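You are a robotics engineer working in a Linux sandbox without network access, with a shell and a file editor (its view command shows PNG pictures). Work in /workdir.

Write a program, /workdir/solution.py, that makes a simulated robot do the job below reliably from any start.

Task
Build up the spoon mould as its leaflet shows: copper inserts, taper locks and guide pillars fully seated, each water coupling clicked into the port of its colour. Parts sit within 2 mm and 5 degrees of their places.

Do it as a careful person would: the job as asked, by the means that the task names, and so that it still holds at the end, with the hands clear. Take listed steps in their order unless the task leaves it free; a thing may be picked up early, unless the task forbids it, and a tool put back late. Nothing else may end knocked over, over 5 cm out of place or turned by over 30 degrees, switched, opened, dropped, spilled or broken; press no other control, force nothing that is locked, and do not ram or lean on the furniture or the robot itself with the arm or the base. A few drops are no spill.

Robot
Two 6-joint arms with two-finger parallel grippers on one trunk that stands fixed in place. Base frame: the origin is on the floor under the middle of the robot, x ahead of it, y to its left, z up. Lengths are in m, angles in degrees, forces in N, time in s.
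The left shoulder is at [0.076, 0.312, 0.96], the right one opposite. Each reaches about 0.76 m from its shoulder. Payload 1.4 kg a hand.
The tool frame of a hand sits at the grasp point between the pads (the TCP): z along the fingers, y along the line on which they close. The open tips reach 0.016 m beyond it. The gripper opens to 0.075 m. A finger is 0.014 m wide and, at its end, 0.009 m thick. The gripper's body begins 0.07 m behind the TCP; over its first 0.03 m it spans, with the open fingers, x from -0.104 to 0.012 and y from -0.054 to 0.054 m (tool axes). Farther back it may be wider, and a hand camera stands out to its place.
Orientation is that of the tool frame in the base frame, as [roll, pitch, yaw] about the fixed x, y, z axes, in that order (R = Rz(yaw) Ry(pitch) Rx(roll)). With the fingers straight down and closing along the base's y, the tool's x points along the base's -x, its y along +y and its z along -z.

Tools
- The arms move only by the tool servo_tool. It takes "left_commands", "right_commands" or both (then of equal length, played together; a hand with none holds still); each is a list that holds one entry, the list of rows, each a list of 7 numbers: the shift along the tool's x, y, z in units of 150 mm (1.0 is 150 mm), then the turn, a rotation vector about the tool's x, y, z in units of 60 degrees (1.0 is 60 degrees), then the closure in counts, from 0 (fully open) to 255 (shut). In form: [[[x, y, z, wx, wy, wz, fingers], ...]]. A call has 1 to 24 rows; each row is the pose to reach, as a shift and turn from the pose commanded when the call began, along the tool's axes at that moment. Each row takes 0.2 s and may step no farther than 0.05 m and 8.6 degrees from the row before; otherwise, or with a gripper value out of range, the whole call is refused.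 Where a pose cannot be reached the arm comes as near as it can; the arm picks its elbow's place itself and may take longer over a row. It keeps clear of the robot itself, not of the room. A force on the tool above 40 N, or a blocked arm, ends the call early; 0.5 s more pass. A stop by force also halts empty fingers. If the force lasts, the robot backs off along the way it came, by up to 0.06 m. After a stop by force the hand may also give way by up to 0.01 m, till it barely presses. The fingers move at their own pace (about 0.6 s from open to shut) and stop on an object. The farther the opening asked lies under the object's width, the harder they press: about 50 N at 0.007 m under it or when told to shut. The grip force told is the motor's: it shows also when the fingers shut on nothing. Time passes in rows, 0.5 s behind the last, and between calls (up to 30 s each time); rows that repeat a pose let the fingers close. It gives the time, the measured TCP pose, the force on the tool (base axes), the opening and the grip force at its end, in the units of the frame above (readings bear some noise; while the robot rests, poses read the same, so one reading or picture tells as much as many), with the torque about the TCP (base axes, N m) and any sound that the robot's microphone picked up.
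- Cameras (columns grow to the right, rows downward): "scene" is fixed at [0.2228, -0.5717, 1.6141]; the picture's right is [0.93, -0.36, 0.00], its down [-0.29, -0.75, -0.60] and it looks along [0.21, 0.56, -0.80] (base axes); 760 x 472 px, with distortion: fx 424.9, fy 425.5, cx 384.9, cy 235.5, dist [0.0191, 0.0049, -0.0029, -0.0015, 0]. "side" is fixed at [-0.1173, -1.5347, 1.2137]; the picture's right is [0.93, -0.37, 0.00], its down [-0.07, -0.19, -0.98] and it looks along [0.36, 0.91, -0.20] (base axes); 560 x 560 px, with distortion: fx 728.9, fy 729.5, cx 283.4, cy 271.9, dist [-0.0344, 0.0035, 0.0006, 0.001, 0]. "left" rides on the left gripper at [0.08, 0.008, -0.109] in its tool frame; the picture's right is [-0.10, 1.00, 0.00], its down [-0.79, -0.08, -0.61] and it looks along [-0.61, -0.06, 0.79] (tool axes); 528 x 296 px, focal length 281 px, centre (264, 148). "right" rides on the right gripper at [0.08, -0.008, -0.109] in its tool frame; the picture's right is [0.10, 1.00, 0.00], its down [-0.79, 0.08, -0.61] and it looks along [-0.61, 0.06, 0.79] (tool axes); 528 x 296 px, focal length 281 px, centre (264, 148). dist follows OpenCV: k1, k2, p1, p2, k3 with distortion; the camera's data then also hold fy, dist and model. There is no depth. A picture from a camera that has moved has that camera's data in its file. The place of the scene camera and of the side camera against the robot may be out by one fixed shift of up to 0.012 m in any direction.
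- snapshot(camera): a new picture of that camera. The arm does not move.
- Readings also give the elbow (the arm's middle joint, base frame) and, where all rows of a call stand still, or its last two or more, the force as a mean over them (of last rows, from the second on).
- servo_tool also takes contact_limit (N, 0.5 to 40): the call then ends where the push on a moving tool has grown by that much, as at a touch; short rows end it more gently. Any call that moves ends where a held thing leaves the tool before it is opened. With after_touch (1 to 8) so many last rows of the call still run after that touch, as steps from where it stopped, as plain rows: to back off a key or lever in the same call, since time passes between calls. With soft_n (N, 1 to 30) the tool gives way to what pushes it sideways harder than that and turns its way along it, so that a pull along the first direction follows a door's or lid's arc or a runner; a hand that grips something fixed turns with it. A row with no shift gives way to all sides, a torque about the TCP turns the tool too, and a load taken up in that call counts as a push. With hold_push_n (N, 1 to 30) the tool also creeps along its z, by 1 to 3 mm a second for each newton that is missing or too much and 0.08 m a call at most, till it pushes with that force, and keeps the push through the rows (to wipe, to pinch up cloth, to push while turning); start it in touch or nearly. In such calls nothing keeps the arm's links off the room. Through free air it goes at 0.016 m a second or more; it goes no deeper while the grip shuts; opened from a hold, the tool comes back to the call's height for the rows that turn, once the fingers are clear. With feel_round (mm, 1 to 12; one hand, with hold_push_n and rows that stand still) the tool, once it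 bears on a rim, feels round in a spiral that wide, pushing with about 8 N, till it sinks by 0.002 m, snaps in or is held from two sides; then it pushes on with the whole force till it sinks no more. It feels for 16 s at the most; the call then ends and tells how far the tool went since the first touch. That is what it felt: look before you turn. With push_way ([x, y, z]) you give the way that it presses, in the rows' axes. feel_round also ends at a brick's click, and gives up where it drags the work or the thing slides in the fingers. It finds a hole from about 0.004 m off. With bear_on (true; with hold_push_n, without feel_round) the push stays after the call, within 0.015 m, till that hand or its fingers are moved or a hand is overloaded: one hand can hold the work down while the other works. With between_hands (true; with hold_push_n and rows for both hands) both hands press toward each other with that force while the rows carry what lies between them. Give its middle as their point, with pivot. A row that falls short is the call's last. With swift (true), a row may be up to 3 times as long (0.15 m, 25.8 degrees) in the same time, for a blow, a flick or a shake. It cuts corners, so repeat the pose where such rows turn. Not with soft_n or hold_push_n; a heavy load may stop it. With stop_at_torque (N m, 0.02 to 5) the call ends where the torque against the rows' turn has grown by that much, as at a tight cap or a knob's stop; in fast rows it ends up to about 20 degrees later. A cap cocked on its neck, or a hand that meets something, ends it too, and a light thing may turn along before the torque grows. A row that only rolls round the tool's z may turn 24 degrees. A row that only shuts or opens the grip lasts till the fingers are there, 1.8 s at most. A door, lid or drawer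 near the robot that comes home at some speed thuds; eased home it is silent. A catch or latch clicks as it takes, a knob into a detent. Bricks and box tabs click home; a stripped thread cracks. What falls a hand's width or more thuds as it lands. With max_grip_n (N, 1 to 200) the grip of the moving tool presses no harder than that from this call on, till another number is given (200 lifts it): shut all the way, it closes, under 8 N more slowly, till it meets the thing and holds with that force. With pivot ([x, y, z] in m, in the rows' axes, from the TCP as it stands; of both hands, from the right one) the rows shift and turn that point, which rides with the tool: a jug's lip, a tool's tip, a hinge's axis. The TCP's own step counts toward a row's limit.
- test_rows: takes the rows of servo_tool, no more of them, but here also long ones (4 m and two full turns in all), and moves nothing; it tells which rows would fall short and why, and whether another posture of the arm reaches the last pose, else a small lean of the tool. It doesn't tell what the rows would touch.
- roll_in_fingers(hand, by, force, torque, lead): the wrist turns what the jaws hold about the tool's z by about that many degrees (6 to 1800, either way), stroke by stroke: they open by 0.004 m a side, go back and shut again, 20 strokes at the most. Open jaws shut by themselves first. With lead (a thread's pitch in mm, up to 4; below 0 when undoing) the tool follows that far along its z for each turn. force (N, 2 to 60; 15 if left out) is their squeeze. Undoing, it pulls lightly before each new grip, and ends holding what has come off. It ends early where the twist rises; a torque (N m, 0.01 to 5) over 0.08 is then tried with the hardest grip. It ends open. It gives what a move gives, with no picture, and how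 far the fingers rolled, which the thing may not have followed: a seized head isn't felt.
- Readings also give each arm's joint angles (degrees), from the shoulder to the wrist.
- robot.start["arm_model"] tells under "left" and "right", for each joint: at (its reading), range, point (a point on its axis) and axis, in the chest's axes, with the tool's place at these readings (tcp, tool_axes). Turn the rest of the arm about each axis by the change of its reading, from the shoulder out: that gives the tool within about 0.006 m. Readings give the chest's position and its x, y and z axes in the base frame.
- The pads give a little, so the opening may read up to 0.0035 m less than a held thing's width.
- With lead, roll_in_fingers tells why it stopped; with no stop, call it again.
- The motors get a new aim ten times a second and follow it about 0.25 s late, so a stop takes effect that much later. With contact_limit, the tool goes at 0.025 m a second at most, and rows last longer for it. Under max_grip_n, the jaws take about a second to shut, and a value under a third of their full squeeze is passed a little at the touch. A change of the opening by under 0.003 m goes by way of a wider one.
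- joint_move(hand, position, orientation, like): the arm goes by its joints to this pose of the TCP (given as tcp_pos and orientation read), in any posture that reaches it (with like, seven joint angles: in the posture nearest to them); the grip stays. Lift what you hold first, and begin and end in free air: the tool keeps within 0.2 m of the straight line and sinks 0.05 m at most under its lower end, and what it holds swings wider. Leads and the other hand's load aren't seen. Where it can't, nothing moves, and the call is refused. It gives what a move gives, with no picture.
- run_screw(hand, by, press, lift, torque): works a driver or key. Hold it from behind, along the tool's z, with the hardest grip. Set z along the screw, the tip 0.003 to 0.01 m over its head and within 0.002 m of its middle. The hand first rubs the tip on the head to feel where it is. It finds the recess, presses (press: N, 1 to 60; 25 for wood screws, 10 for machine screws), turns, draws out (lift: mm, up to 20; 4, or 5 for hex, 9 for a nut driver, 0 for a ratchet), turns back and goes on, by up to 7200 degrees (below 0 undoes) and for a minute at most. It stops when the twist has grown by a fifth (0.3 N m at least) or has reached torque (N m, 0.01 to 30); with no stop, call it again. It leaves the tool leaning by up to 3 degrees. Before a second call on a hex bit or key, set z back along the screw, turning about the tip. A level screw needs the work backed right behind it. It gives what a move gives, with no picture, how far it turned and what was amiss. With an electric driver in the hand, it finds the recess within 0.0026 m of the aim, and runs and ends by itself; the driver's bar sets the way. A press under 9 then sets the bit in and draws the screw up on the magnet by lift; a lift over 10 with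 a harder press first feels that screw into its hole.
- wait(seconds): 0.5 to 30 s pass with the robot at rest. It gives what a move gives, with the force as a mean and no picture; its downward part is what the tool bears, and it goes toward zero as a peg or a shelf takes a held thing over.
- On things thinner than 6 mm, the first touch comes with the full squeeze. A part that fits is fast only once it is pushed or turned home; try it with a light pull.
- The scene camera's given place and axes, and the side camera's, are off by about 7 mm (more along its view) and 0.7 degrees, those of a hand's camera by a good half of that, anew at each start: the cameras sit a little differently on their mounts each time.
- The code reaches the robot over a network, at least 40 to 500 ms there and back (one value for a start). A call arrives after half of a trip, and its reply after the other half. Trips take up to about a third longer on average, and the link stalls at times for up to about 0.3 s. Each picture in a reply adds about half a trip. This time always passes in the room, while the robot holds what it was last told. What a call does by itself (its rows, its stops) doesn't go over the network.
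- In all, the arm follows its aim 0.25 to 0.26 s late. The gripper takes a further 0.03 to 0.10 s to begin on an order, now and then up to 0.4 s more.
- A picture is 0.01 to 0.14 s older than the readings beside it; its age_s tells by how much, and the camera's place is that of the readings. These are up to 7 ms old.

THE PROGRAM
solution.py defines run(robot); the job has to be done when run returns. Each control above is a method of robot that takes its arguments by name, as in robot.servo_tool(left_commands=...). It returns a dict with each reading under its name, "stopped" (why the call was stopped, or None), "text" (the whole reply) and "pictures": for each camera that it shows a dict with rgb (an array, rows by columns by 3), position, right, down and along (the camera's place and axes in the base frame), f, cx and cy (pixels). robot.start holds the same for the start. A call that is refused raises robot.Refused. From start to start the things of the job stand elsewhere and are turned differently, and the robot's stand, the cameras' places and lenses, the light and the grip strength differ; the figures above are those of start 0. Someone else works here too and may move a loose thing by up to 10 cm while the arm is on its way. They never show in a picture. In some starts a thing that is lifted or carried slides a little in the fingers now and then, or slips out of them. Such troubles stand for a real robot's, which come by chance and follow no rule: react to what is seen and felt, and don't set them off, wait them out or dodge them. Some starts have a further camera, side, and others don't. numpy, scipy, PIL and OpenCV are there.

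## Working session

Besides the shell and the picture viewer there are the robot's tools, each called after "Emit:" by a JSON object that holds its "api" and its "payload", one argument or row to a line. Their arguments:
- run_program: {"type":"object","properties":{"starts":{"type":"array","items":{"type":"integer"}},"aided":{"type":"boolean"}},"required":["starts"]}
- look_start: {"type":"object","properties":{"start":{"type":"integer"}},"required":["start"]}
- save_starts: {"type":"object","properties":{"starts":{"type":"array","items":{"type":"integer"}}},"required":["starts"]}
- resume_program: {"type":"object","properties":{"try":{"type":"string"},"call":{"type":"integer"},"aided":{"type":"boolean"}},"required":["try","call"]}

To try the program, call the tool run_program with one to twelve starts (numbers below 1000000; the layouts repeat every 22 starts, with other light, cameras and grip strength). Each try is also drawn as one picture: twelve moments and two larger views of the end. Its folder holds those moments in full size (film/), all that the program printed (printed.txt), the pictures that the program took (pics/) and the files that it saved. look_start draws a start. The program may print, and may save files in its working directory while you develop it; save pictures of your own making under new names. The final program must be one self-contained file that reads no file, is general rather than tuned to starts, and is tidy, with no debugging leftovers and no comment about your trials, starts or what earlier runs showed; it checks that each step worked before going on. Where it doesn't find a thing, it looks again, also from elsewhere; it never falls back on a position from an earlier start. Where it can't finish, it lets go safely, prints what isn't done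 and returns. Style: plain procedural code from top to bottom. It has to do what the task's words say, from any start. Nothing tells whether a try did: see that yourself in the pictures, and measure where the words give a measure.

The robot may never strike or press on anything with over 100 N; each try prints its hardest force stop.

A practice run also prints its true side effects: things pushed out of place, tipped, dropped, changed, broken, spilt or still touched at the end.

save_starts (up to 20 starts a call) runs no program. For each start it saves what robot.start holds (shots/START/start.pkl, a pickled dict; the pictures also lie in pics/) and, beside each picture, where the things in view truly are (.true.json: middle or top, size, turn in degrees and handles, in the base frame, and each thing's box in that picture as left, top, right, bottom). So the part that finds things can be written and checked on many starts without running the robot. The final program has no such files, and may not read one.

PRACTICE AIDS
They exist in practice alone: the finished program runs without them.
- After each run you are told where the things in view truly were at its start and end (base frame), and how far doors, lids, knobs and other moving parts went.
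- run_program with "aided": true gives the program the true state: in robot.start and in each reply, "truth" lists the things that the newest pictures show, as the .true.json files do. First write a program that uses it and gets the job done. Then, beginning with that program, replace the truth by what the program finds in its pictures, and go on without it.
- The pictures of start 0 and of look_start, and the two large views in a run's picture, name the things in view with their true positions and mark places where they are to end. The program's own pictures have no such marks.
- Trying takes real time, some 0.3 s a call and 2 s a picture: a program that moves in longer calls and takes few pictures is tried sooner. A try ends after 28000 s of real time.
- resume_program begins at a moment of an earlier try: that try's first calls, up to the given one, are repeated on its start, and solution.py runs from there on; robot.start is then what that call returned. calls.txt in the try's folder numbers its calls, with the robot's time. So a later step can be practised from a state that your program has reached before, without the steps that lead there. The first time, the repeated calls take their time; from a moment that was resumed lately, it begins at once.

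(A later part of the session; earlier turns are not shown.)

```bash
cd /workdir && cat src/9_work.py
```

```text
# ---------------------------------------------------------------- taking and seating a part

def see_held(arm, views):
    """Fits of the held part: as it sat in the fingers, and as it sits if it has slid."""
    part, hand = arm.held, tool_pose(arm)
    axes, pose = hand @ frame(p=GRIP_POINT), hand @ part.in_hand
    outline = open_outline(part.shape, pose, [block(np.eye(4), *box) for box in (PLATE, MANIFOLD)])
    moves = move_grid(axes, 0, 0, 0, span(0.002, 0.002), 0, span(0.002, 0.002))
    steady = search(views, outline, pose, moves, axes, [0.4, 0.4 * len(views) ** 2, 0.4, 0.0015, 0.001, 0.0015], 2)
    moves = move_grid(axes, 0, span(36, 4), 0, span(0.018, 0.002), 0, span(0.018, 0.002))
    slid = search(views, outline, pose, moves, axes, [1, 3, 1, 0.003, 0.001, 0.003], 3)
    note('   held', *[x for f in (steady, slid) for x in (round(f.share, 2), f.count, untwist(inverse(axes) @ f.pose @ inverse(pose) @ axes) * np.repeat([57.3, 1000], 3))]); mark(views, part, steady.pose) #DEV
    steady.slid, slid.slid = False, True
    return slid if slid.share > steady.share + 0.15 and slid.count > 0.6 * steady.count else steady


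def see_loose(part, views):
    """Correct a resting part's pose by new views of it. False if it is not there."""
    axes, outline = frame(p=apply(part.pose, heart(part.kind))), open_outline(part.shape, part.pose, scenery(part))
    tip, turns = 2 if part.fallen else 0.1, span(8, 4) if part.kind == 'insert' or part.fallen else 0
    spread = [tip, tip, 2, 0.0015, 0.0015, 0.0007 if views[0].placed else 0.0015]
    steady = fit(views, outline, part.pose, axes, spread, (6, 4, 3, 2, 2))
    moved = search(views, outline, part.pose, move_grid(axes, 0, 0, turns, span(0.006, 0.002), span(0.006, 0.002), 0), axes, spread, 3)
    found = moved if moved.share > max(0.7, steady.share + 0.15) and moved.count > 30 else steady
    shown = colours_at(views, apply(found.pose, part.shape.points * [0.7, 0.7, 1]), scenery(part))
    colour = (shown == COLOURS[part.kind][0]).sum() / max((shown != UNSEEN).sum(), 1)
    note('   loose', round(steady.share, 2), round(moved.share, 2), found.count, round(colour, 2), (found.pose - part.pose)[:3, 3] / MM, [bool(v.placed) for v in views]); mark(views, part, found.pose) #DEV
    plain = COLOURS[part.kind][0] == STEEL or not colours_at(views, apply(found.pose, heart(part.kind))[None], scenery(part)).any()
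    there = found.share > 0.55 and found.count > 15 and (colour > 0.1 or plain and found.share > 0.65 - 0.1 * (part.kind not in COUPLINGS))
    part.pose = found.pose if there else part.pose
    return there


def see_in_place(part, place, views):
    """How far a part stands above its seat, or None if it is not seen in its place."""
    depth, seat = SEAT_DEPTH[part.kind], seat_pose(place)
    whole = open_outline(part.shape, seat, scenery(part))
    moves = move_grid(seat, 0, 0, 0, 0, 0, np.arange(-0.001, depth + 0.003, 0.001))
    tip = 1.5 if part.kind == 'insert' else 0.3
    found = search(views, lambda eye: whole(eye)[whole(eye)[:, 2] > depth / MM - 0.1], seat, moves, seat, [tip, tip, 0.3, 0.0003, 0.0003, 0.003], 3)
    rise = (apply(found.pose, part.shape.points) - apply(seat, part.shape.points))[:, 2].mean()
    note('   in place', round(found.share, 2), found.count, 'rise', round(rise / MM, 1), 'lean', round(lean(found.pose), 1), (found.pose - seat)[:2, 3] / MM, [bool(v.placed) for v in views]); mark(views, part, found.pose) #DEV
    if found.share < (0.5 if part.seated else 0.6) or found.count < 15 or length((found.pose - seat)[:2, 3]) > 0.003:
        return None
    part.pose, part.fallen = found.pose, False
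    return rise


def grip_pose(move):
    return skewed(move.part.pose @ move.hold, move.skew)


def opening_for(move):
    """How wide the fingers come to a part: with as much room to it as to what stands beside it."""
    hand, things, least = grip_pose(move), scenery(move.part), skewed_width(move.width, move.skew)
    widths = np.minimum(least + np.arange(0.020, 0.005, -0.002), 0.075)
    return max(widths, key=lambda width: min((width - least) / 2, clearance(apply(hand, fingers_at(width)), things, floor=-1)))


def standoff(arm, hand, part):
    """A pose of the open hand straight above its grip, clear of the part and of its neighbours."""
    points, things = hand_points(0.075 * (1 - arm.closure / 255)), scenery(part)
    least = max(0.035, apply(part.pose, part.shape.points)[:, 2].max() - apply(hand, fingers_at(0))[:, 2].min() + 0.012)
    for height in least + np.arange(4) * 0.01:
        above = shifted(hand, UP * height)
        if clearance(apply(above, points), things) > 0.01 or joints_for(arm, shifted(above, UP * 0.01)) is None:
            break
    return above


def line_up(arm, start, way, back):
    """Bring the pads to where these joint angles put them, each joint backing off and coming in along its way."""
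    bias, rates = np.zeros(6), point_rates(arm, start, GRIP_POINT)
    for tolerance in np.linspace(1.2, 3, 5) * MM:
        follow(arm, [start + bias - way * back * share for share in (0.7, 1, 0.6, 0.3, 0)], learning=0)
        miss = rates @ (arm.q - start)
        note('   lined', miss / MM, arm.q - start, way) #DEV
        if length(miss * [1, 1, 0.7]) < tolerance:
            break
        bias -= 0.8 * np.linalg.pinv(rates) @ miss


def close_in(arm, hand, above):
    """Line the open fingers up over a part, and sink them round it with every joint going on the way it came.

    Where they come to rest off their mark, they go up again and allow for that.
    """
    start, path, target = reach(arm, above), straight(arm, above, hand), apply(hand, GRIP_POINT)
    sinking = np.sign(np.where(np.abs(path[-1] - start) > 0.2, path[-1] - start, start - arm.q) + 1e-9)
    way, allowance = np.r_[sinking[0], 1, sinking[2:]], np.zeros(6)
    for tolerance in np.array([2.2, 2.6, 3.2, 4.5]) * MM:
        line_up(arm, start, way, BACK_OFF + np.abs(path[0] - start) * 0.8)
        lead, expected = arm.aim - start + drag(arm, sinking) - drag(arm, way), path[-1] + arm.q - start
        drive(arm, [q + lead + allowance * (i + 1) / len(path) for i, q in enumerate(path)] + [path[-1] + lead + allowance])
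        note('   sunk', (apply(tool_pose(arm), GRIP_POINT) - target) / MM, arm.q - path[-1]) #DEV
        allowance += 0.7 * (expected - arm.q)
        blocked = apply(tool_pose(arm), GRIP_POINT)[2] - target[2] > 0.008
        creep_down(arm, GRIP_POINT, target[2])
        rest(arm)
        miss = apply(tool_pose(arm), GRIP_POINT) - target
        note('   at grip', miss / MM) #DEV
        if length(miss) < tolerance:
            return
        if blocked and miss[2] > 0.003:
            break
        follow(arm, path[-2::-1] + [start], learning=0)
    raise RuntimeError('the fingers did not get to the part')


def home_in(arm, part):
    """Look at a part from the hand that is over it, and correct both by that. False if it is not where it was."""
    planned, view = part.pose, placed_view(arm, part)
    if not see_loose(part, [view]) and not part.confirmed:
        lose(part)
        return False
    change = apply(part.pose, heart(part.kind)) - apply(planned, heart(part.kind))
    if not view.placed and length(change) < 0.007:
        arm.fix, part.pose = shifted(arm.fix, -change), shifted(part.pose, -change)
        return True
    return length(change) < 0.004


def take(move):
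    """Grip a part. False if it is not where it was."""
    arm, part = move.arm, move.part
    arm.closure = closure_for(opening_for(move))
    travel(arm, standoff(arm, grip_pose(move), part))
    if not home_in(arm, part):
        return False
    hand, pads = grip_pose(move), frame(p=GRIP_POINT)
    part.takes, part.confirmed = part.takes + 1, False
    S.failures.append(hand)
    close_in(arm, hand, standoff(arm, hand, part))
    error = untwist(inverse(pads) @ inverse(tool_pose(arm)) @ hand @ pads)
    set_grip(arm, 0)
    note('   shut', arm.width) #DEV
    if not 0.6 * move.width < arm.width < move.width + 0.003 + min(length(move.skew), 24) / 4000:
        raise RuntimeError('the fingers did not close on the part')
    S.failures.pop()
    part.in_hand = pads @ twist(error * [0, 1, 0, 1, 0, 1]) @ inverse(pads) @ inverse(move.hold)
    arm.held, part.width = part, arm.width
    return True


def rise(arm, height):
    follow(arm, upright_path(arm, arm.q, height) or [arm.q])


def shove(move):
    """Shove a part along with the foot of the held pillar. It has to be looked for afterwards."""
    arm, part, hand = move.arm, move.part, move.hand
    above = tool_pose(arm, (upright_path(arm, reach(arm, hand), 0.03) or [reach(arm, hand)])[-1])
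    travel(arm, above)
    hand_view(arm) #DEV
    follow(arm, straight(arm, above, hand, 0.005), learning=0)
    creep_down(arm, GRIP_POINT, apply(hand, GRIP_POINT)[2])
    note('   behind', (tool_pose(arm) - hand)[:3, 3] / MM, arm.q); S.robot.snapshot(camera='scene') #DEV
    S.failures.append(hand)
    part.pose, part.takes = shifted(part.pose, move.stroke / 2), 0
    lose(part)
    follow(arm, straight(arm, hand, shifted(hand, move.stroke), 0.004), learning=0)
    note('   shoved', (tool_pose(arm) - hand)[:3, 3] / MM, move.stroke / MM, S.log[-2][4]); S.robot.snapshot(camera='scene') #DEV
    follow(arm, straight(arm, tool_pose(arm), shifted(hand, move.stroke * 0.85 + UP * 0.045)), learning=0)


def hover(arm, hand, point, height):
    """Bring a point of the hand this far above where it is to go, last by the shoulder alone."""
    q = reach(arm, hand)
    lift = np.array([0, 1, 0, 0, 0, 0]) / point_rates(arm, q, point)[2, 1]
    high = tool_pose(arm, q + lift * (height + 0.03))
    travel(arm, high)
    q = reach(arm, high)
    follow(arm, [q - lift * drop for drop in (0.012, 0.022, 0.03)])


def lower(arm, point, target):
    """Aim a point of the hand with the wrist, and let the shoulder lower it onto the target."""
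    drop, start = settle(arm, point, target)[1] - arm.q[1], arm.q.copy()
    follow(arm, [start + [0, x, 0, 0, 0, 0] for x in (0.3 * drop, 0.6 * drop, drop, drop + 0.4, drop + 0.8)], learning=0)


def push(arm, hand, point, forces):
    """Go straight to a pose and push a point of the hand down with one force after another, stirring a little.

    Yields how far the point is still above where it should be.
    """
    path = straight(arm, tool_pose(arm), hand, 0.005)
    follow(arm, path, learning=0)
    base = arm.aim
    for force in forces:
        force = min(force, most_push(arm, path[-1], point))
        aim = base + give(arm, path[-1], force, point) - give(arm, path[-1])
        stir = [aim + [0, 0, 0, a, b, 0] for a, b in ((0, 2), (2, 0), (0, -2), (-2, 0), (0, 0), (0, 0))]
        drive(arm, [(arm.aim + aim) / 2] + stir)
        short = apply(tool_pose(arm), point) - apply(hand, point)
        note(f'   push {force}', short / MM, S.log[-1][4]) #DEV
        yield short[2] + 0.0004 * force


def relax(arm):
    drive(arm, [(arm.aim + arm.q) / 2, arm.q])


def let_go(arm):
    """Open the fingers, draw back and return a view of the part."""
    part = arm.held
    relax(arm)
    arm.held, part.in_hand = None, None
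    set_grip(arm, min(0.075, part.width + 0.011))
    follow(arm, straight(arm, tool_pose(arm), standoff(arm, tool_pose(arm), part)))
    return placed_view(arm, part)


def helper_view(arm, target):
    """A view of the held part from the side, by the other hand's camera."""
    helper, hand = other_arm(arm), tool_pose(arm)
    if not go_to_view(helper, target, 0.32, 30, 0, bearing(hand[:3, 2] - hand[:3, 0]) + arm.side * 75):
        return []
    view = placed_view(helper)
    park(helper)
    return [view] if view.placed else []


def bring(move, helped):
    """Carry the part over its goal and see how it sits in the fingers. False if that calls for a new plan."""
    arm, part, planned = move.arm, move.part, move.part.in_hand
    hover(arm, move.goal @ inverse(planned), planned[:3, 3], 0.02 if part.kind == 'insert' else 0.015)
    views = [placed_view(arm)]
    note('   hover', (part.pose - move.goal)[:3, 3] / MM, bool(views[0].placed), untwist(inverse(tool_pose(arm)) @ inverse(arm.fix) @ tool_pose(arm)) * np.repeat([57.3, 1000], 3)) #DEV
    found = see_held(arm, views)
    if helped or found.slid or found.share < 0.55:
        found = see_held(arm, views + helper_view(arm, move.goal[:3, 3] + UP * 0.02))
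    part.doubts = part.doubts + 1 if found.share < 0.45 else 0
    if part.doubts:
        return part.doubts > 1
    part.pose, part.in_hand = found.pose, inverse(tool_pose(arm)) @ found.pose
    change = untwist(inverse(planned) @ part.in_hand)
    return length(change[:2]) < math.radians(3.5) and length(change[3:]) < 0.006


def set_down(move):
    """Put the held part on the table and let go."""
    arm, part = move.arm, move.part
    follow(arm, straight(arm, tool_pose(arm), shifted(move.goal, -UP * 0.003) @ inverse(part.in_hand), 0.005), learning=0)
    note('   down', (tool_pose(arm) @ part.in_hand - move.goal)[:3, 3] / MM, lean(tool_pose(arm) @ part.in_hand), lean(move.goal)) #DEV
    creep_down(arm, part.in_hand[:3, 3], move.goal[2, 3])
    note('   down', (tool_pose(arm) @ part.in_hand - move.goal)[:3, 3] / MM) #DEV
    move.goal[:2, 3] = (tool_pose(arm) @ part.in_hand)[:2, 3]
    part.pose, part.fallen = move.goal, lean(move.goal) > 20
    part.takes -= 1
    if not see_loose(part, [let_go(arm)]):
        lose(part)


def free_depth(move):
    """How deep the hand can take the part into its place before it meets something."""
    part, things = move.part, scenery(move.part)
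    for depth in np.arange(SEAT_DEPTH[part.kind], move.depth, -0.001):
        hand = shifted(move.goal, -UP * depth) @ inverse(part.in_hand)
        if clearance(apply(hand, fingers_at(part.width + 0.011)), things) > 0.001 and clearance(apply(hand, BODY_POINTS * MM), things) > 0.005:
            return depth
    return move.depth


def seat(move):
    """Put the held part into its place and let go. False if it missed the opening and is still in the fingers."""
    arm, part, place = move.arm, move.part, move.place
    foot, depth = part.in_hand[:3, 3], free_depth(move)
    aside = [(0, 0), (0, 0), (2, 0), (-2, 0), (0, 2), (0, -2)][place.misses % 6]
    S.settles = [] #DEV
    lower(arm, foot, (place.mouth + [*aside, 0]) * MM)
    note('   settle', S.settles, 'down', apply(tool_pose(arm), foot) / MM - place.mouth, 'lean', round(lean(tool_pose(arm) @ part.in_hand), 1), 'depth', round(depth / MM)) #DEV
    first = min(depth, 0.008)
    S.heard = ''
    entered = any(short < max(first - 0.0035, 0.0015) for short in push(arm, shifted(move.goal, -UP * first) @ inverse(part.in_hand), foot, (2, 5, 9)))
    if not entered:
        place.misses += 1
        rise(arm, 0.03)
        return False
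    if depth > first + 0.001:
        coupling = part.kind in COUPLINGS
        forces = (8, 13, 19, 26) if coupling else (3, 7)
        for short in push(arm, shifted(move.goal, -UP * depth) @ inverse(part.in_hand), foot, forces):
            if 'snap' in S.heard if coupling else short < 0.0015:
                break
    relax(arm)
    if depth > 0.004 and 'snap' not in S.heard:
        view = placed_view(arm)
        found = see_held(arm, [view])
        note('   inside', found.pose[:3, 3] / MM - place.mouth, bool(view.placed)) #DEV
        if view.placed and found.share > 0.55 and found.pose[2, 3] > move.goal[2, 3] - 0.001:
            place.misses += 1
            rise(arm, 0.03)
            return False
    part.pose = shifted(move.goal, -UP * depth)
    check_seat(part, place, let_go(arm))
    return True


def check_seat(part, place, view):
    """See whether a part is home, and press it home if it is not."""
    coupling = part.kind in COUPLINGS
    for force in (10, 18, 28, 0):
        views = [view] if view and view.placed else []
        level = views and abs(bearing([length((view.pose - part.pose)[:2, 3]), view.pose[2, 3] - 0.02])) < 38
        height = see_in_place(part, place, views) if level else None
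        for swing, steepness in ((-20, 28), (30, 28), (-60, 42)):
            if height is None or height > 0.0012 and steepness < 40:
                views += look_at(place.mouth * MM + UP * 0.01, 0.2, steepness, [swing], part)
                height = see_in_place(part, place, [one for one in views if one.placed] or views) if views else None
        if height is None:
            lose(part)
            return
        silent = coupling and 'snap' not in S.heard
        if silent and force == 10:
            check_ends(part)
        if part.fallen:
            return
        if height < 0.0015 and not (silent and force):
            part.seated, place.part = True, part
            return
        view = press(part, force) if force else None


def press(part, force):
    """Press on a part's top with the shut fingertips. Returns a view of it afterwards, or None if it is out of reach."""
    top, field = apply(part.pose, UP * part.shape.height), distance_field(bodies(part), S.field)
    tip = np.array([0.005, 0.0, 0.016])
    tilts, headings = (x.ravel() for x in np.meshgrid(range(0, 66, 5), range(0, 360, 15)))
    hands = np.array([frame(hand_axes(heading, tilt), top) @ frame(p=-tip) for tilt, heading in zip(tilts, headings)])
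    costs = np.array([strain(arm, shifted(hands, -UP * 0.004), 0, field) + np.abs(tilts - 15) / 20 for arm in S.arms])
    if costs.min() == math.inf:
        return None
    arm, hand = S.arms[costs.min(1).argmin()], hands[costs.min(0).argmin()]
    arm.closure = 255
    hover(arm, hand, tip, 0.015)
    placed_view(arm, part)
    lower(arm, tip, top)
    list(push(arm, shifted(hand, -UP * 0.004), tip, (force / 2, force)))
    relax(arm)
    rise(arm, 0.02)
    arm.closure = closure_for(0.05)
    follow(arm, straight(arm, tool_pose(arm), standoff(arm, hand, part)))
    return placed_view(arm, part)


def recover():
    """After a stop or a slip: bring the aims back to the arms, open empty hands and lift them clear."""
    for arm in S.arms:
        if arm.aim is None:
            read(S.robot.wait(seconds=1))
        if arm.held is not None and not holding(arm):
            arm.held.pose = tool_pose(arm) @ arm.held.in_hand
            lose(arm.held)
            arm.held = None
        if arm.aim is None:
            joint_move(arm, np.clip(arm.reading, JOINT_LOW, JOINT_HIGH))
        if arm.held is None and tool_pose(arm)[2, 3] < 0.1:
            set_grip(arm, min(0.075, arm.width + 0.012))
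        if tool_pose(arm)[2, 3] < 0.1:
            rise(arm, 0.04)


def carry_out(move):
    arm, part = move.arm, move.part
    note('MOVE', part.kind, part.pose[:2, 3] / MM, '->', move.goal[:2, 3] / MM, arm.name, round(move.cost, 1), move.note) #DEV
    if move.stroke is not None:
        if take(move.grab):
            shove(move)
    elif (arm.held or take(move)) and bring(move, move.place is not None and move.place.misses > 0):
        seat(move) if move.place else set_down(move)


def held_parts():
    return [arm.held for arm in S.arms if arm.held]


def attempt(step, *arguments):
    """Do a step, after getting clear if the last one went wrong. Returns what it returns, or None if it goes wrong."""
    try:
        if S.trouble:
            recover()
        S.trouble = False
        return step(*arguments)
    except (RuntimeError, S.robot.Refused) as trouble:
        print('Trying again:', trouble)
        S.trouble = True
        return None


def recover_parts(place):
    """Find the parts that are lost; one that was last at the mouth of the place may have gone in."""
    for part in lost_parts():
        if part.kind == place.kind and part.last_spot is not None and length((part.last_spot - place.mouth * MM)[:2]) < 0.02:
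            part.pose = mouth_pose(place)
            check_seat(part, place, None)
    if any(not part.searches or part.kind == place.kind for part in lost_parts()):
        search_table([])


def work_on(place):
    """One step towards filling a place. True if it is filled or nothing is left to try."""
    if any(part.doubts == 1 for part in held_parts()):
        empty_hands()
    if not held_parts():
        recover_parts(place)
    move = None if place.part else choose_move(place)
    if move is not None:
        carry_out(move)
    return move is None or place.part is not None


def put_aside(part):
    """One step towards setting a part down on the free table. False if there is no way."""
    move = best_move(part, None, field_without(part), 2 if part.in_hand is not None else stops_for(part))
    if move.cost < math.inf:
        carry_out(move)
    return move.cost < math.inf


def empty_hands():
    """One step towards setting a held part down. True once the hands are empty."""
    for part in held_parts():
        put_aside(part)
    return not held_parts()


def free_up(part):
    """One step towards getting a part out before the others shut it in. True if that needs no more."""
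    if part.pose is None and not part.searches and not held_parts():
        search_table([])
    return part.pose is None or not (part.in_hand is not None or shut_in(part)) or not put_aside(part)


def repeat(step, times, *arguments):
    return any(attempt(step, *arguments) for _ in range(times))


def fill(place):
    repeat(work_on, 16, place)
    repeat(empty_hands, 4)


def inspect():
    """Look the mould over from both sides, and see to any part that is not home."""
    views = [view for y in (0.07, -0.07) for view in look_at(np.array([0, y, 0.01]), 0.26, 30, (-25, 25))]
    for place in [place for place in S.places if place.part]:
        part = place.part
        height = see_in_place(part, place, views)
        if height is None or height > 0.0015:
            part.seated, place.part, S.heard = False, None, 'snap'
            check_seat(part, place, None)
    return True


def clear_hands():
    for arm in S.arms:
        park(arm)
    return True


def begin(robot):
    S.robot, S.places, S.arms = robot, new_places(), [new_arm('left', 1), new_arm('right', -1)]
    S.parts = [Record(kind=place.kind, shape=SHAPES[place.kind], pose=None, in_hand=None, width=0.0, fallen=False, seated=False,
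                      takes=0, doubts=0, searches=0, confirmed=False, last_spot=None) for place in S.places]
    S.heard, S.trouble, S.failures, S.caution = '', False, [], 0.045
    S.leaflet = frame(rot_y(LEAFLET_LEAN), (0.125, -0.04, TABLE))
    S.log, S.views, S.settles, S.clock = [], [], [], 0 #DEV
    read(robot.start)


def get_ready():
    mould = locate_mould()
    if mould is None:
        return False
    S.base = inverse(frame(rot_z(bearing(mould[:3, 0])), [*mould[:2, 3], PLATE_HEIGHT]))
    for arm in S.arms:
        calibrate(arm)
        joint_move(arm, rest_joints(arm))
    views = survey(S.arms[0]) + survey(S.arms[1])
    S.leaflet = find_leaflet(views)
    S.field = distance_field(fixtures())
    note('leaflet', S.log[-1][1:], 'mould', mould[:3, 3], [len(a.sights) for a in S.arms]) #DEV
    surveyed() #DEV
    attempt(search_table, views)
    S.caution = 0.03
    return True


def build():
    for _ in range(2):
        for place in S.places:
            if place.part is None:
                fill(place)
        repeat(inspect, 2)
        if all(place.part for place in S.places):
            break


def run(robot):
    begin(robot)
    if not get_ready():
        print('Not done: the mould was not found.')
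        return
    for part in S.parts:
        repeat(free_up, 5, part)
        repeat(empty_hands, 4)
    build()
    repeat(clear_hands, 3)
    empty = [place.kind for place in S.places if place.part is None]
    print('Not done: ' + ', '.join(empty) if empty else 'The mould is built up.')
```

```bash
cd /workdir && cat src/8_plan.py
```

```text
# ---------------------------------------------------------------- choosing grips and moves

GRIP_POINT = np.array([0.002, 0.0, 0.011])
# Grips from the side: the height of the pads' middle, how far that lies beyond the part's axis, the width to allow for (mm)
# and what the grip costs.
COUPLING_GRIPS = [(23.5, 0, 19, 0), (29, 0, 19, 2), (29, -3, 19, 6), (43, 0, 9.5, 4.5), (43, -3, 9.5, 9)]
PILLAR_GRIPS = [(9, 0, 5), (45, 0, 0), (54, 0, 0.3), (64, 0, 2), (70, 0, 6), (64, -4, 6), (70, -4, 10)]
SIDE_GRIPS = {'insert': [(height, 0, width, 0) for width in (62, 38) for height in (13, 24.3, -0.3)], 'red': COUPLING_GRIPS, 'blue': COUPLING_GRIPS,
              'lock': [(18.5, 0, 26, 0), (23, 1, 26, 2), (18.5, -3, 26, 5), (33, 2.5, 23, 6), (34, 0.5, 23, 10)],
              'pillar': [(height, beyond, 16, cost) for height, beyond, cost in PILLAR_GRIPS],
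              'thick': [(height, beyond, 20, cost) for height, beyond, cost in PILLAR_GRIPS]}
# How deep the hand has to take a part before it lets go, and what it costs not to take it all the way.
RELEASE_DEPTHS = {'insert': [(0.002, 0), (-0.002, 5)], 'lock': [(0.006, 0), (0.001, 3), (-0.003, 6)],
                  'red': [(0.014, 0), (0.006, 4)], 'blue': [(0.014, 0), (0.006, 4)],
                  'pillar': [(0.026, 0), (0.012, 4)], 'thick': [(0.026, 0), (0.012, 4)]}
NO_MOVE = Record(cost=math.inf, pick=math.inf, effort=math.inf, part=None)
FIELD_LOW, FIELD_STEP, FIELD_SIZE = np.array([-0.46, -0.60, -0.048]), 0.004, (205, 290, 76)


def distance_field(things, field=None):
    """A grid of the distances to the nearest thing, up to 3 cm."""
    field = np.full(FIELD_SIZE, 0.03, np.float32) if field is None else field.copy()
    for thing in things:
        extent = np.abs(thing.inward[:3, :3].T) @ thing.half + 0.034
        low, high = (np.clip((thing.middle + way * extent - FIELD_LOW) / FIELD_STEP, 0, FIELD_SIZE).astype(int) for way in (-1, 1))
        for first in range(low[0], high[0], 12):
            cells = (slice(first, min(first + 12, high[0])), *map(slice, low[1:], high[1:]))
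            field[cells] = np.minimum(field[cells], distances(thing, FIELD_LOW + FIELD_STEP * np.moveaxis(np.mgrid[cells], 0, -1)))
    return field


def field_without(part):
    return distance_field(bodies(part), S.field)


def room(field, poses, points, floor=TABLE):
    """For each pose, the smallest distance of these points to the table or a thing."""
    least = np.empty(len(poses))
    for first in range(0, len(poses), 200):
        placed = apply_each(poses[first:first + 200], points)
        near = placed[..., 2] - floor
        cells = np.clip((placed - FIELD_LOW) / FIELD_STEP, 0, np.subtract(FIELD_SIZE, 1))
        close = field[tuple(np.moveaxis(cells.astype(int), -1, 0))] < 0.029
        near[close] = np.minimum(near[close], map_coordinates(field, cells[close].T, order=1))
        least[first:first + 200] = near.min(1)
    return np.minimum(least, 0.03)


def hold_at(R, height):
    """The hand's pose in a part's frame, with the middle of the pads on its axis at this height (mm)."""
    return frame(R, UP * height * MM - R @ GRIP_POINT)


def spun(kind, hold, stops):
    """The hand's poses that give the same hold, turned about the part's axis."""
    return np.array([hold] if kind == 'insert' else [frame(rot_z(spin)) @ hold for spin in np.arange(0, 360, 7.5 if stops else 15)])


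def grips_for(kind, stops):
    """The ways to hold a part; the more stops on the table are allowed, the more unusual ways."""
    grips, own = [], part_blocks(Record(kind=kind, shape=SHAPES[kind], pose=np.eye(4)))
    tilts = [np.r_[-40:78:5], np.r_[-40:35:5, 35:57:2.5, 57.5:70:1.25, 70:78:2.5], np.r_[-180:-40:10, -40:80:5, 80:180:10]][min(stops, 2)]
    for height, beyond, width, cost in SIDE_GRIPS[kind]:
        for tilt in tilts if beyond >= 0 else tilts[(tilts > 48) & (stops == 1)]:
            for spin in {62: (90, -90), 38: (0, 180)}.get(width, (0,)):
                hold = shifted(hold_at(hand_axes(spin, tilt), height), [beyond * MM * np.clip(tilt / 45, -1, 1), 0, 0])
                gap = clearance(apply(hold, fingers_at(width * MM + 0.008)), own, floor=-1) / MM
                if gap > -0.5 and (-45 < tilt < 80 or cost != 2) and (height > 10 or stops > 1):
                    grips.append(Record(holds=spun(kind, hold, stops), width=width * MM, cost=cost + max(0, 3 - gap) ** 2 / 2))
                    grips[-1].note = (spin, float(tilt), height, beyond) #DEV
    if stops > 1 and kind in ('lock', 'red', 'blue'):
        for way in (90, -90):
            hold = hold_at(rot_y(90) @ rot_z(way), SHAPES[kind].height / MM / 2)
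            grips.append(Record(holds=spun(kind, hold, stops), width=SHAPES[kind].height, cost=4))
            grips[-1].note = 'ends' #DEV
    return grips


def strain(arm, hands, width, field):
    """How awkward each pose of the hand is: near to things, to the end of the reach or to a failure. Infinite if impossible."""
    cost = np.full(len(hands), np.inf)
    good = np.flatnonzero(hands[:, 2, 2] < -0.2)
    q, spare = true_joints(arm, hands[good])
    good, q, spare = (x[spare.min(1) > 0] for x in (good, q, spare))
    fingers = room(field, hands[good], fingers_at(width), TABLE - 0.006) / MM
    good, q, spare, fingers = (x[fingers > -2.5] for x in (good, q, spare, fingers))
    wrists = hands[good] @ frame(p=ROLL_AXIS * MM)
    wrists[:, :3, :3] = wrists[:, :3, :3] @ Rotation.from_rotvec(np.outer(arm.side * q[:, 5], UP), degrees=True).as_matrix()
    body = np.minimum(room(field, hands[good], BODY_POINTS * MM), room(field, wrists, MOTOR_POINTS * MM)) / MM
    terms = [(10 - fingers) / 5, (3 - fingers) / 1.2, (25 - body) / 10, (7 - body) / 2, (55 - q[:, 2]) / 15, (EASY_ELBOW - q[:, 2]) / 4,
             np.maximum(0, 12 - spare[:, [0, 1, 3, 4, 5]]).sum(1) / 6]
    cost[good] = (np.maximum(terms, 0) ** 2).sum(0) + np.where(body < -3, np.inf, 0)
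    for failed in S.failures:
        change = hands[good] - failed
        cost[good] += 3 * np.exp(-(change[:, :3, :3] ** 2).sum((1, 2)) / 0.3 - (length(change[:, :3, 3]) / 0.012) ** 2)
    return cost


def skewed(hands, skew):
    """Poses of the hand turned about the middle of its pads: round the upright, then round its heading.

    Shutting the fingers turns the part to suit them.
    """
    turned = frame(rot_z(skew[0])) @ hands
    cants = Rotation.from_rotvec(np.cross(turned[..., :3, 1], UP).reshape(-1, 3) * skew[1], degrees=True).as_matrix()
    turned[..., :3, :3] = cants.reshape(turned[..., :3, :3].shape) @ turned[..., :3, :3]
    return shifted(turned, (hands - turned)[..., :3, :] @ np.r_[GRIP_POINT, 1])


def skewed_width(width, skew):
    """How wide the fingers have to be to pass a part that lies askew between them."""
    slant = math.tan(math.radians(length(skew)))
    return width + slant * (0.008 + 0.010 * slant)


def grip_strains(poses, grips, wanted, field, every=1, skew=(0, 0), cant=0.2):
    """Strain and best hold for each pose of a part, arm and wanted grip, of every so many holds that are level enough."""
    cost = np.full((len(poses), 2, len(grips)), np.inf)
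    spin = np.zeros(cost.shape, int)
    for g, grip in enumerate(grips):
        hands, width = poses[:, None] @ grip.holds[::every], min(0.075, skewed_width(grip.width, skew) + 0.009)
        level = np.abs(hands[..., 2, 1]) < cant
        if not level.any() or length(skew) > 25 and grip.width > 0.03:
            continue
        hands = skewed(hands[level], skew) if any(skew) else hands[level]
        for a in np.flatnonzero(wanted[:, g]):
            each = np.full(level.shape, np.inf)
            each[level] = strain(S.arms[a], hands, width, field) + (hands[:, 2, 1] / 0.15) ** 2
            cost[:, a, g], spin[:, a, g] = each.min(1), every * each.argmin(1)
    return cost, spin


def seat_costs(place, grips, wanted, field):
    """Cost, best hold and depth of seating a part, for each arm and grip."""
    depths, extras = np.array(RELEASE_DEPTHS[place.kind]).T
    poses = np.array([shifted(mouth_pose(place), -UP * depth) for depth in depths])
    cost, spin = grip_strains(poses, grips, wanted, field)
    tilts = np.array([180 - lean(grip.holds[0]) for grip in grips])
    cost += extras[:, None, None] + np.abs(tilts - 20) / 40
    for a, arm in enumerate(S.arms):
        for g in np.flatnonzero(np.isfinite(cost[:, a]).any(0)):
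            above = shifted(mouth_pose(place), UP * 0.025) @ grips[g].holds[spin[:, a, g]]
            cost[true_joints(arm, above)[1].min(1) <= 0, a, g] = np.inf
    best = cost.argmin(0)
    return cost.min(0), np.take_along_axis(spin, best[None], 0)[0], depths[best]


def spare_poses(kind, fallen, field, shunned):
    """Poses in which a part may be set down on the free table before the robot, and what each costs."""
    spots = np.array([frame(p=(x, y, TABLE)) for x in (-0.19, -0.163, -0.135, -0.09, -0.05) for y in np.arange(-0.35, 0.281, 0.035)])
    spots = spots[[all(length((spot[:3, 3] - point)[:2]) > 0.05 for point in shunned) for spot in spots]]
    poses = []
    for posture in rests(kind, False) + [pose for pose in rests(kind, True) if fallen and 80 < lean(pose) < 100]:
        posture = shifted(posture, -apply(posture, UP * SHAPES[kind].height / 2) * [1, 1, 0])
        poses.append((spots if lean(posture) < 20 else spots[len(poses) % 3::3]) @ posture)
    poses = np.vstack(poses)
    gap = room(field, poses, SHAPES[kind].points, -1)
    return poses[gap > 0.012], (0.03 - gap[gap > 0.012]) / 0.012


def skews_for(part):
    """The angles by which the hand may be off the way that a part lies or stands."""
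    if part.kind == 'insert':
        return [(angle, 0) for angle in span(24, 12)]
    return [(angle, 0) for angle in span(60, 12)] if lean(part.pose) > 45 else [(0, angle) for angle in span(18, 9)]


def pick_costs(part, grips, field, skews=((0, 0),)):
    """Cost, best hold and best skew of picking up a part, for each arm and grip."""
    wanted, cant = np.full((2, len(grips)), part.in_hand is None), 0.55 if part.kind == 'insert' else 0.3
    cost, spin = np.array([grip_strains(part.pose[None], grips, wanted, field, 1, skew, cant) for skew in skews])[:, :, 0].swapaxes(0, 1)
    cost += (length(skews)[:, None, None] / 8) ** 2 + [grip.cost for grip in grips]
    best = cost.argmin(0)
    return cost.min(0), np.take_along_axis(spin, best[None], 0)[0].astype(int), np.array(skews)[best]


def best_move(part, place, field, stops, shunned=()):
    """The first move of the cheapest way for a part into a place, or without one just out of the way.

    It may take up to so many stops on the table, which keep away from the shunned points.
    """
    grips = grips_for(part.kind, stops)
    if part.in_hand is not None:
        grips.append(Record(holds=spun(part.kind, inverse(part.in_hand), stops), width=part.width, cost=0))
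        grips[-1].note = 'held' #DEV
    pick, pick_spin, skew = pick_costs(part, grips, field)
    pick[[arm.held is part for arm in S.arms], -1] = 0
    wanted = np.isfinite(pick) | (stops > 0)
    onward, spin, depth = seat_costs(place, grips, wanted, field) if place else np.zeros((3, 2, len(grips)))
    goal = np.tile(mouth_pose(place) if place else np.eye(4), (2, len(grips), 1, 1))
    best = NO_MOVE
    for stop in range(0 if place else 1, stops + 1):
        if stop == 1:
            if part.in_hand is None and pick.min() > 4:
                pick, pick_spin, skew = pick_costs(part, grips, field, skews_for(part))
            poses, pose_cost = spare_poses(part.kind, stops > 1, field, shunned)
            wanted = (pick < pick.min() + 8) | (onward < onward.min() + 4) & (place is not None) | (stops > 1)
            table, table_spin = grip_strains(poses, grips, wanted, field, 4)
        if stop:
            pause = (table + onward + [grip.cost for grip in grips]).min((1, 2)) + pose_cost + (8 if part.kind in COUPLINGS else 4)
            choice = (table + pause[:, None, None]).argmin(0)
            onward, spin = (np.take_along_axis(x, choice[None], 0)[0] for x in (table + pause[:, None, None], table_spin))
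            goal = poses[choice]
        total = pick + onward
        a, g = np.unravel_index(total.argmin(), total.shape)
        if total[a, g] < best.cost:
            hold = grips[g].holds[pick_spin[a, g]]
            best = Record(cost=total[a, g], pick=pick[a, g], arm=S.arms[a], part=part, place=None if stop else place, depth=depth[a, g],
                          hold=hold, stroke=None, skew=skew[a, g], width=grips[g].width, goal=goal[a, g] @ grips[g].holds[spin[a, g]] @ inverse(hold))
            best.note = (stop, grips[g].note, skew[a, g].tolist(), round(float(pick[a, g]), 1), round(float(onward[a, g]), 1)) #DEV
        if best.cost < min(pick.min(), 10) + 6 + 4 * stop or stop and not np.isfinite(pick).any() or not np.isfinite(onward).any():
            break
    return best


def stops_for(part):
    return 3 if part.fallen else 1


def clearing_move(part, place, cost):
    """A move that takes another loose part out of the way, if that is what makes this one so hard."""
    others = [other for other in loose_parts() if other is not part]
    move = best_move(part, place, distance_field(bodies(part, *others), S.field), stops_for(part))
    if not others or not move.cost < cost - 8:
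        return None
    points = np.vstack([apply(pose @ move.hold, hand_points(move.width + 0.010)) for pose in (part.pose, move.goal)])
    blocker = min(others, key=lambda other: clearance(points, part_blocks(other), 1, -1))
    move = best_move(blocker, None, field_without(blocker), stops_for(blocker), points[::25])
    return move if move.cost < cost else None


def useful_strokes(part, field):
    """Short level strokes that nothing bars for a part and that make it easier to pick up, each with its gain."""
    strokes = np.vstack([np.zeros(3)] + [ring((0, 0, 0), size, 24)[:, :3] for size in (0.035, 0.065)])
    poses = np.array([[shifted(part.pose, stroke * share) for share in np.linspace(0, 1, 7)] for stroke in strokes])
    gaps = room(field, poses.reshape(-1, 4, 4), part.shape.points, -1).reshape(len(strokes), -1)
    ends, grips = poses[:, -1, :3, 3], grips_for(part.kind, stops_for(part))
    free = (gaps.min(1) > min(gaps[0, 0], 0.004) - 0.001) & (np.minimum(ends[:, :2] / MM - TABLE_LOW, TABLE_HIGH - ends[:, :2] / MM).min(1) > 20)
    picks = grip_strains(poses[:, -1], grips, np.full((2, len(grips)), True), field, 2, cant=0.55)[0] + [grip.cost for grip in grips]
    far = np.min([length(ends - shoulder_of(arm)) for arm in S.arms], 0)
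    costs = np.minimum(picks.min((1, 2)), 30) / 2 + np.maximum(far - 0.6, 0) / 0.005 + (0.03 - gaps[:, -1]) / 0.015
    return [(stroke, gain) for stroke, gain in zip(strokes[free], costs[0] - costs[free]) if gain > 2]


def rod_grabs(part, arm):
    """Moves that take a standing pillar by its top to shove this part with: the easiest for each slant of the hand."""
    grabs = {}
    for rod in [rod for rod in loose_parts() if rod.shape.height > 0.07 and not rod.fallen and rod is not part]:
        field = field_without(rod)
        for tilt, height in product(range(20, 71, 10), (64, 69)):
            holds, width = spun(rod.kind, hold_at(hand_axes(0, tilt), height), 0), 2 * rod.shape.bodies[0][2] * MM
            costs = strain(arm, rod.pose @ holds, width + 0.009, field) + 3 * rod.takes + (height - 64) / 5
            if costs.min() < grabs.get((tilt, height), NO_MOVE).cost:
                grabs[tilt, height] = Record(cost=costs.min(), arm=arm, part=rod, hold=holds[costs.argmin()], skew=(0, 0), width=width)
    return grabs.values()


def shoving_move(part):
    """The best stroke with the foot of a held pillar to shove a part to where it is easier to grip."""
    field, own, best = field_without(part), distance_field(part_blocks(part)), NO_MOVE
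    middle = apply(part.pose, UP * part.shape.height / 2)
    drop = middle[2] - apply(part.pose, part.shape.points)[:, 2].min() - 0.008
    headings, slants = (x.ravel() for x in np.meshgrid(span(45, 15), range(0, 41, 5)))
    strokes = useful_strokes(part, field)
    for arm in S.arms if strokes else []:
        out, grabs = bearing(middle - shoulder_of(arm)), rod_grabs(part, arm)
        rods = np.array([frame(rot_z(out + heading) @ rot_y(-slant), middle) for heading, slant in zip(headings, slants)])
        rods = shifted(rods, -rods[:, :3, 2] * drop / rods[:, 2:3, 2])
        for stroke, gain in strokes:
            way, starts, points = stroke / length(stroke), rods.copy(), SHAPES['pillar'].points
            for _ in range(35):
                starts[room(own, starts, points, -1) < 0.008, :3, 3] -= 0.002 * way
            poses = np.vstack([shifted(starts, (stroke + 0.008 * way) * share) for share in (0, 0.33, 0.67, 1)])
            barred = (room(field, poses, points, -1) < 0.002).reshape(4, -1).any(0)
            for grab in grabs:
                hold = frame(rot_z(-bearing(grab.hold[:3, 2]))) @ grab.hold
                costs = strain(arm, poses @ hold, grab.width, field).reshape(4, -1).max(0) + (slants / 20) ** 2 + grab.cost
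                costs[barred] = math.inf
                if costs.min() - gain < best.cost:
                    best = Record(cost=costs.min() - gain, effort=costs.min(), arm=arm, part=part, grab=grab,
                                  hand=starts[costs.argmin()] @ hold, stroke=stroke + 0.008 * way)
                    best.goal, best.note = shifted(part.pose, stroke), ('shove', grab.part.pose[:2, 3] / MM, round(180 - lean(hold)), headings[costs.argmin()], slants[costs.argmin()], round(float(gain), 1), round(float(grab.cost), 1)) #DEV
    return best


def lying_in(place):
    """The loose parts that are in or over a place."""
    points = np.vstack([apply(pose, SHAPES[place.kind].points) for pose in (seat_pose(place), mouth_pose(place))])
    return [part for part in loose_parts() if clearance(points, part_blocks(part), floor=-1) < 0.001]


def choose_move(place):
    """The best next move towards filling a place, which may first have to be cleared; or None."""
    intruders, best = lying_in(place), NO_MOVE
    parts = held_parts() or intruders or [part for part in loose_parts() if part.kind == place.kind]
    for direct, part in product((True, False), parts):
        goal = place if part.kind == place.kind and all(other is part for other in intruders) else None
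        if direct and goal or not direct and best.cost > 6:
            move = best_move(part, goal, field_without(part), 0 if direct else max(stops_for(part), 2 * (goal is None)))
            best = Record(**{**vars(move), 'cost': move.cost + part.takes}) if move.cost + part.takes < best.cost else best
    if best.cost > 14 and parts and not held_parts():
        best = clearing_move(best.part or parts[0], place, best.cost) or best
    if parts and not held_parts():
        part = best.part or parts[0]
        hardship = best.pick + 5 * part.takes
        shove = shoving_move(part) if hardship > 14 else NO_MOVE
        best = shove if shove.effort + 7 < hardship else best
    return best if best.cost < math.inf else None


def shut_in(part):
    """Whether the parts that are seated before it would make a part much harder to pick up."""
    last = max(i for i, place in enumerate(S.places) if place.kind == part.kind)
    seated = [Record(kind=place.kind, shape=SHAPES[place.kind], pose=seat_pose(place)) for place in S.places[:last]]
    field = field_without(part)
    later = distance_field([body for other in seated for body in part_blocks(other)], field)
    if pick_costs(part, grips_for(part.kind, 0), later)[0].min() < 5:
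        return False
    grips = grips_for(part.kind, stops_for(part))
    return pick_costs(part, grips, later)[0].min() > pick_costs(part, grips, field)[0].min() + 4
```

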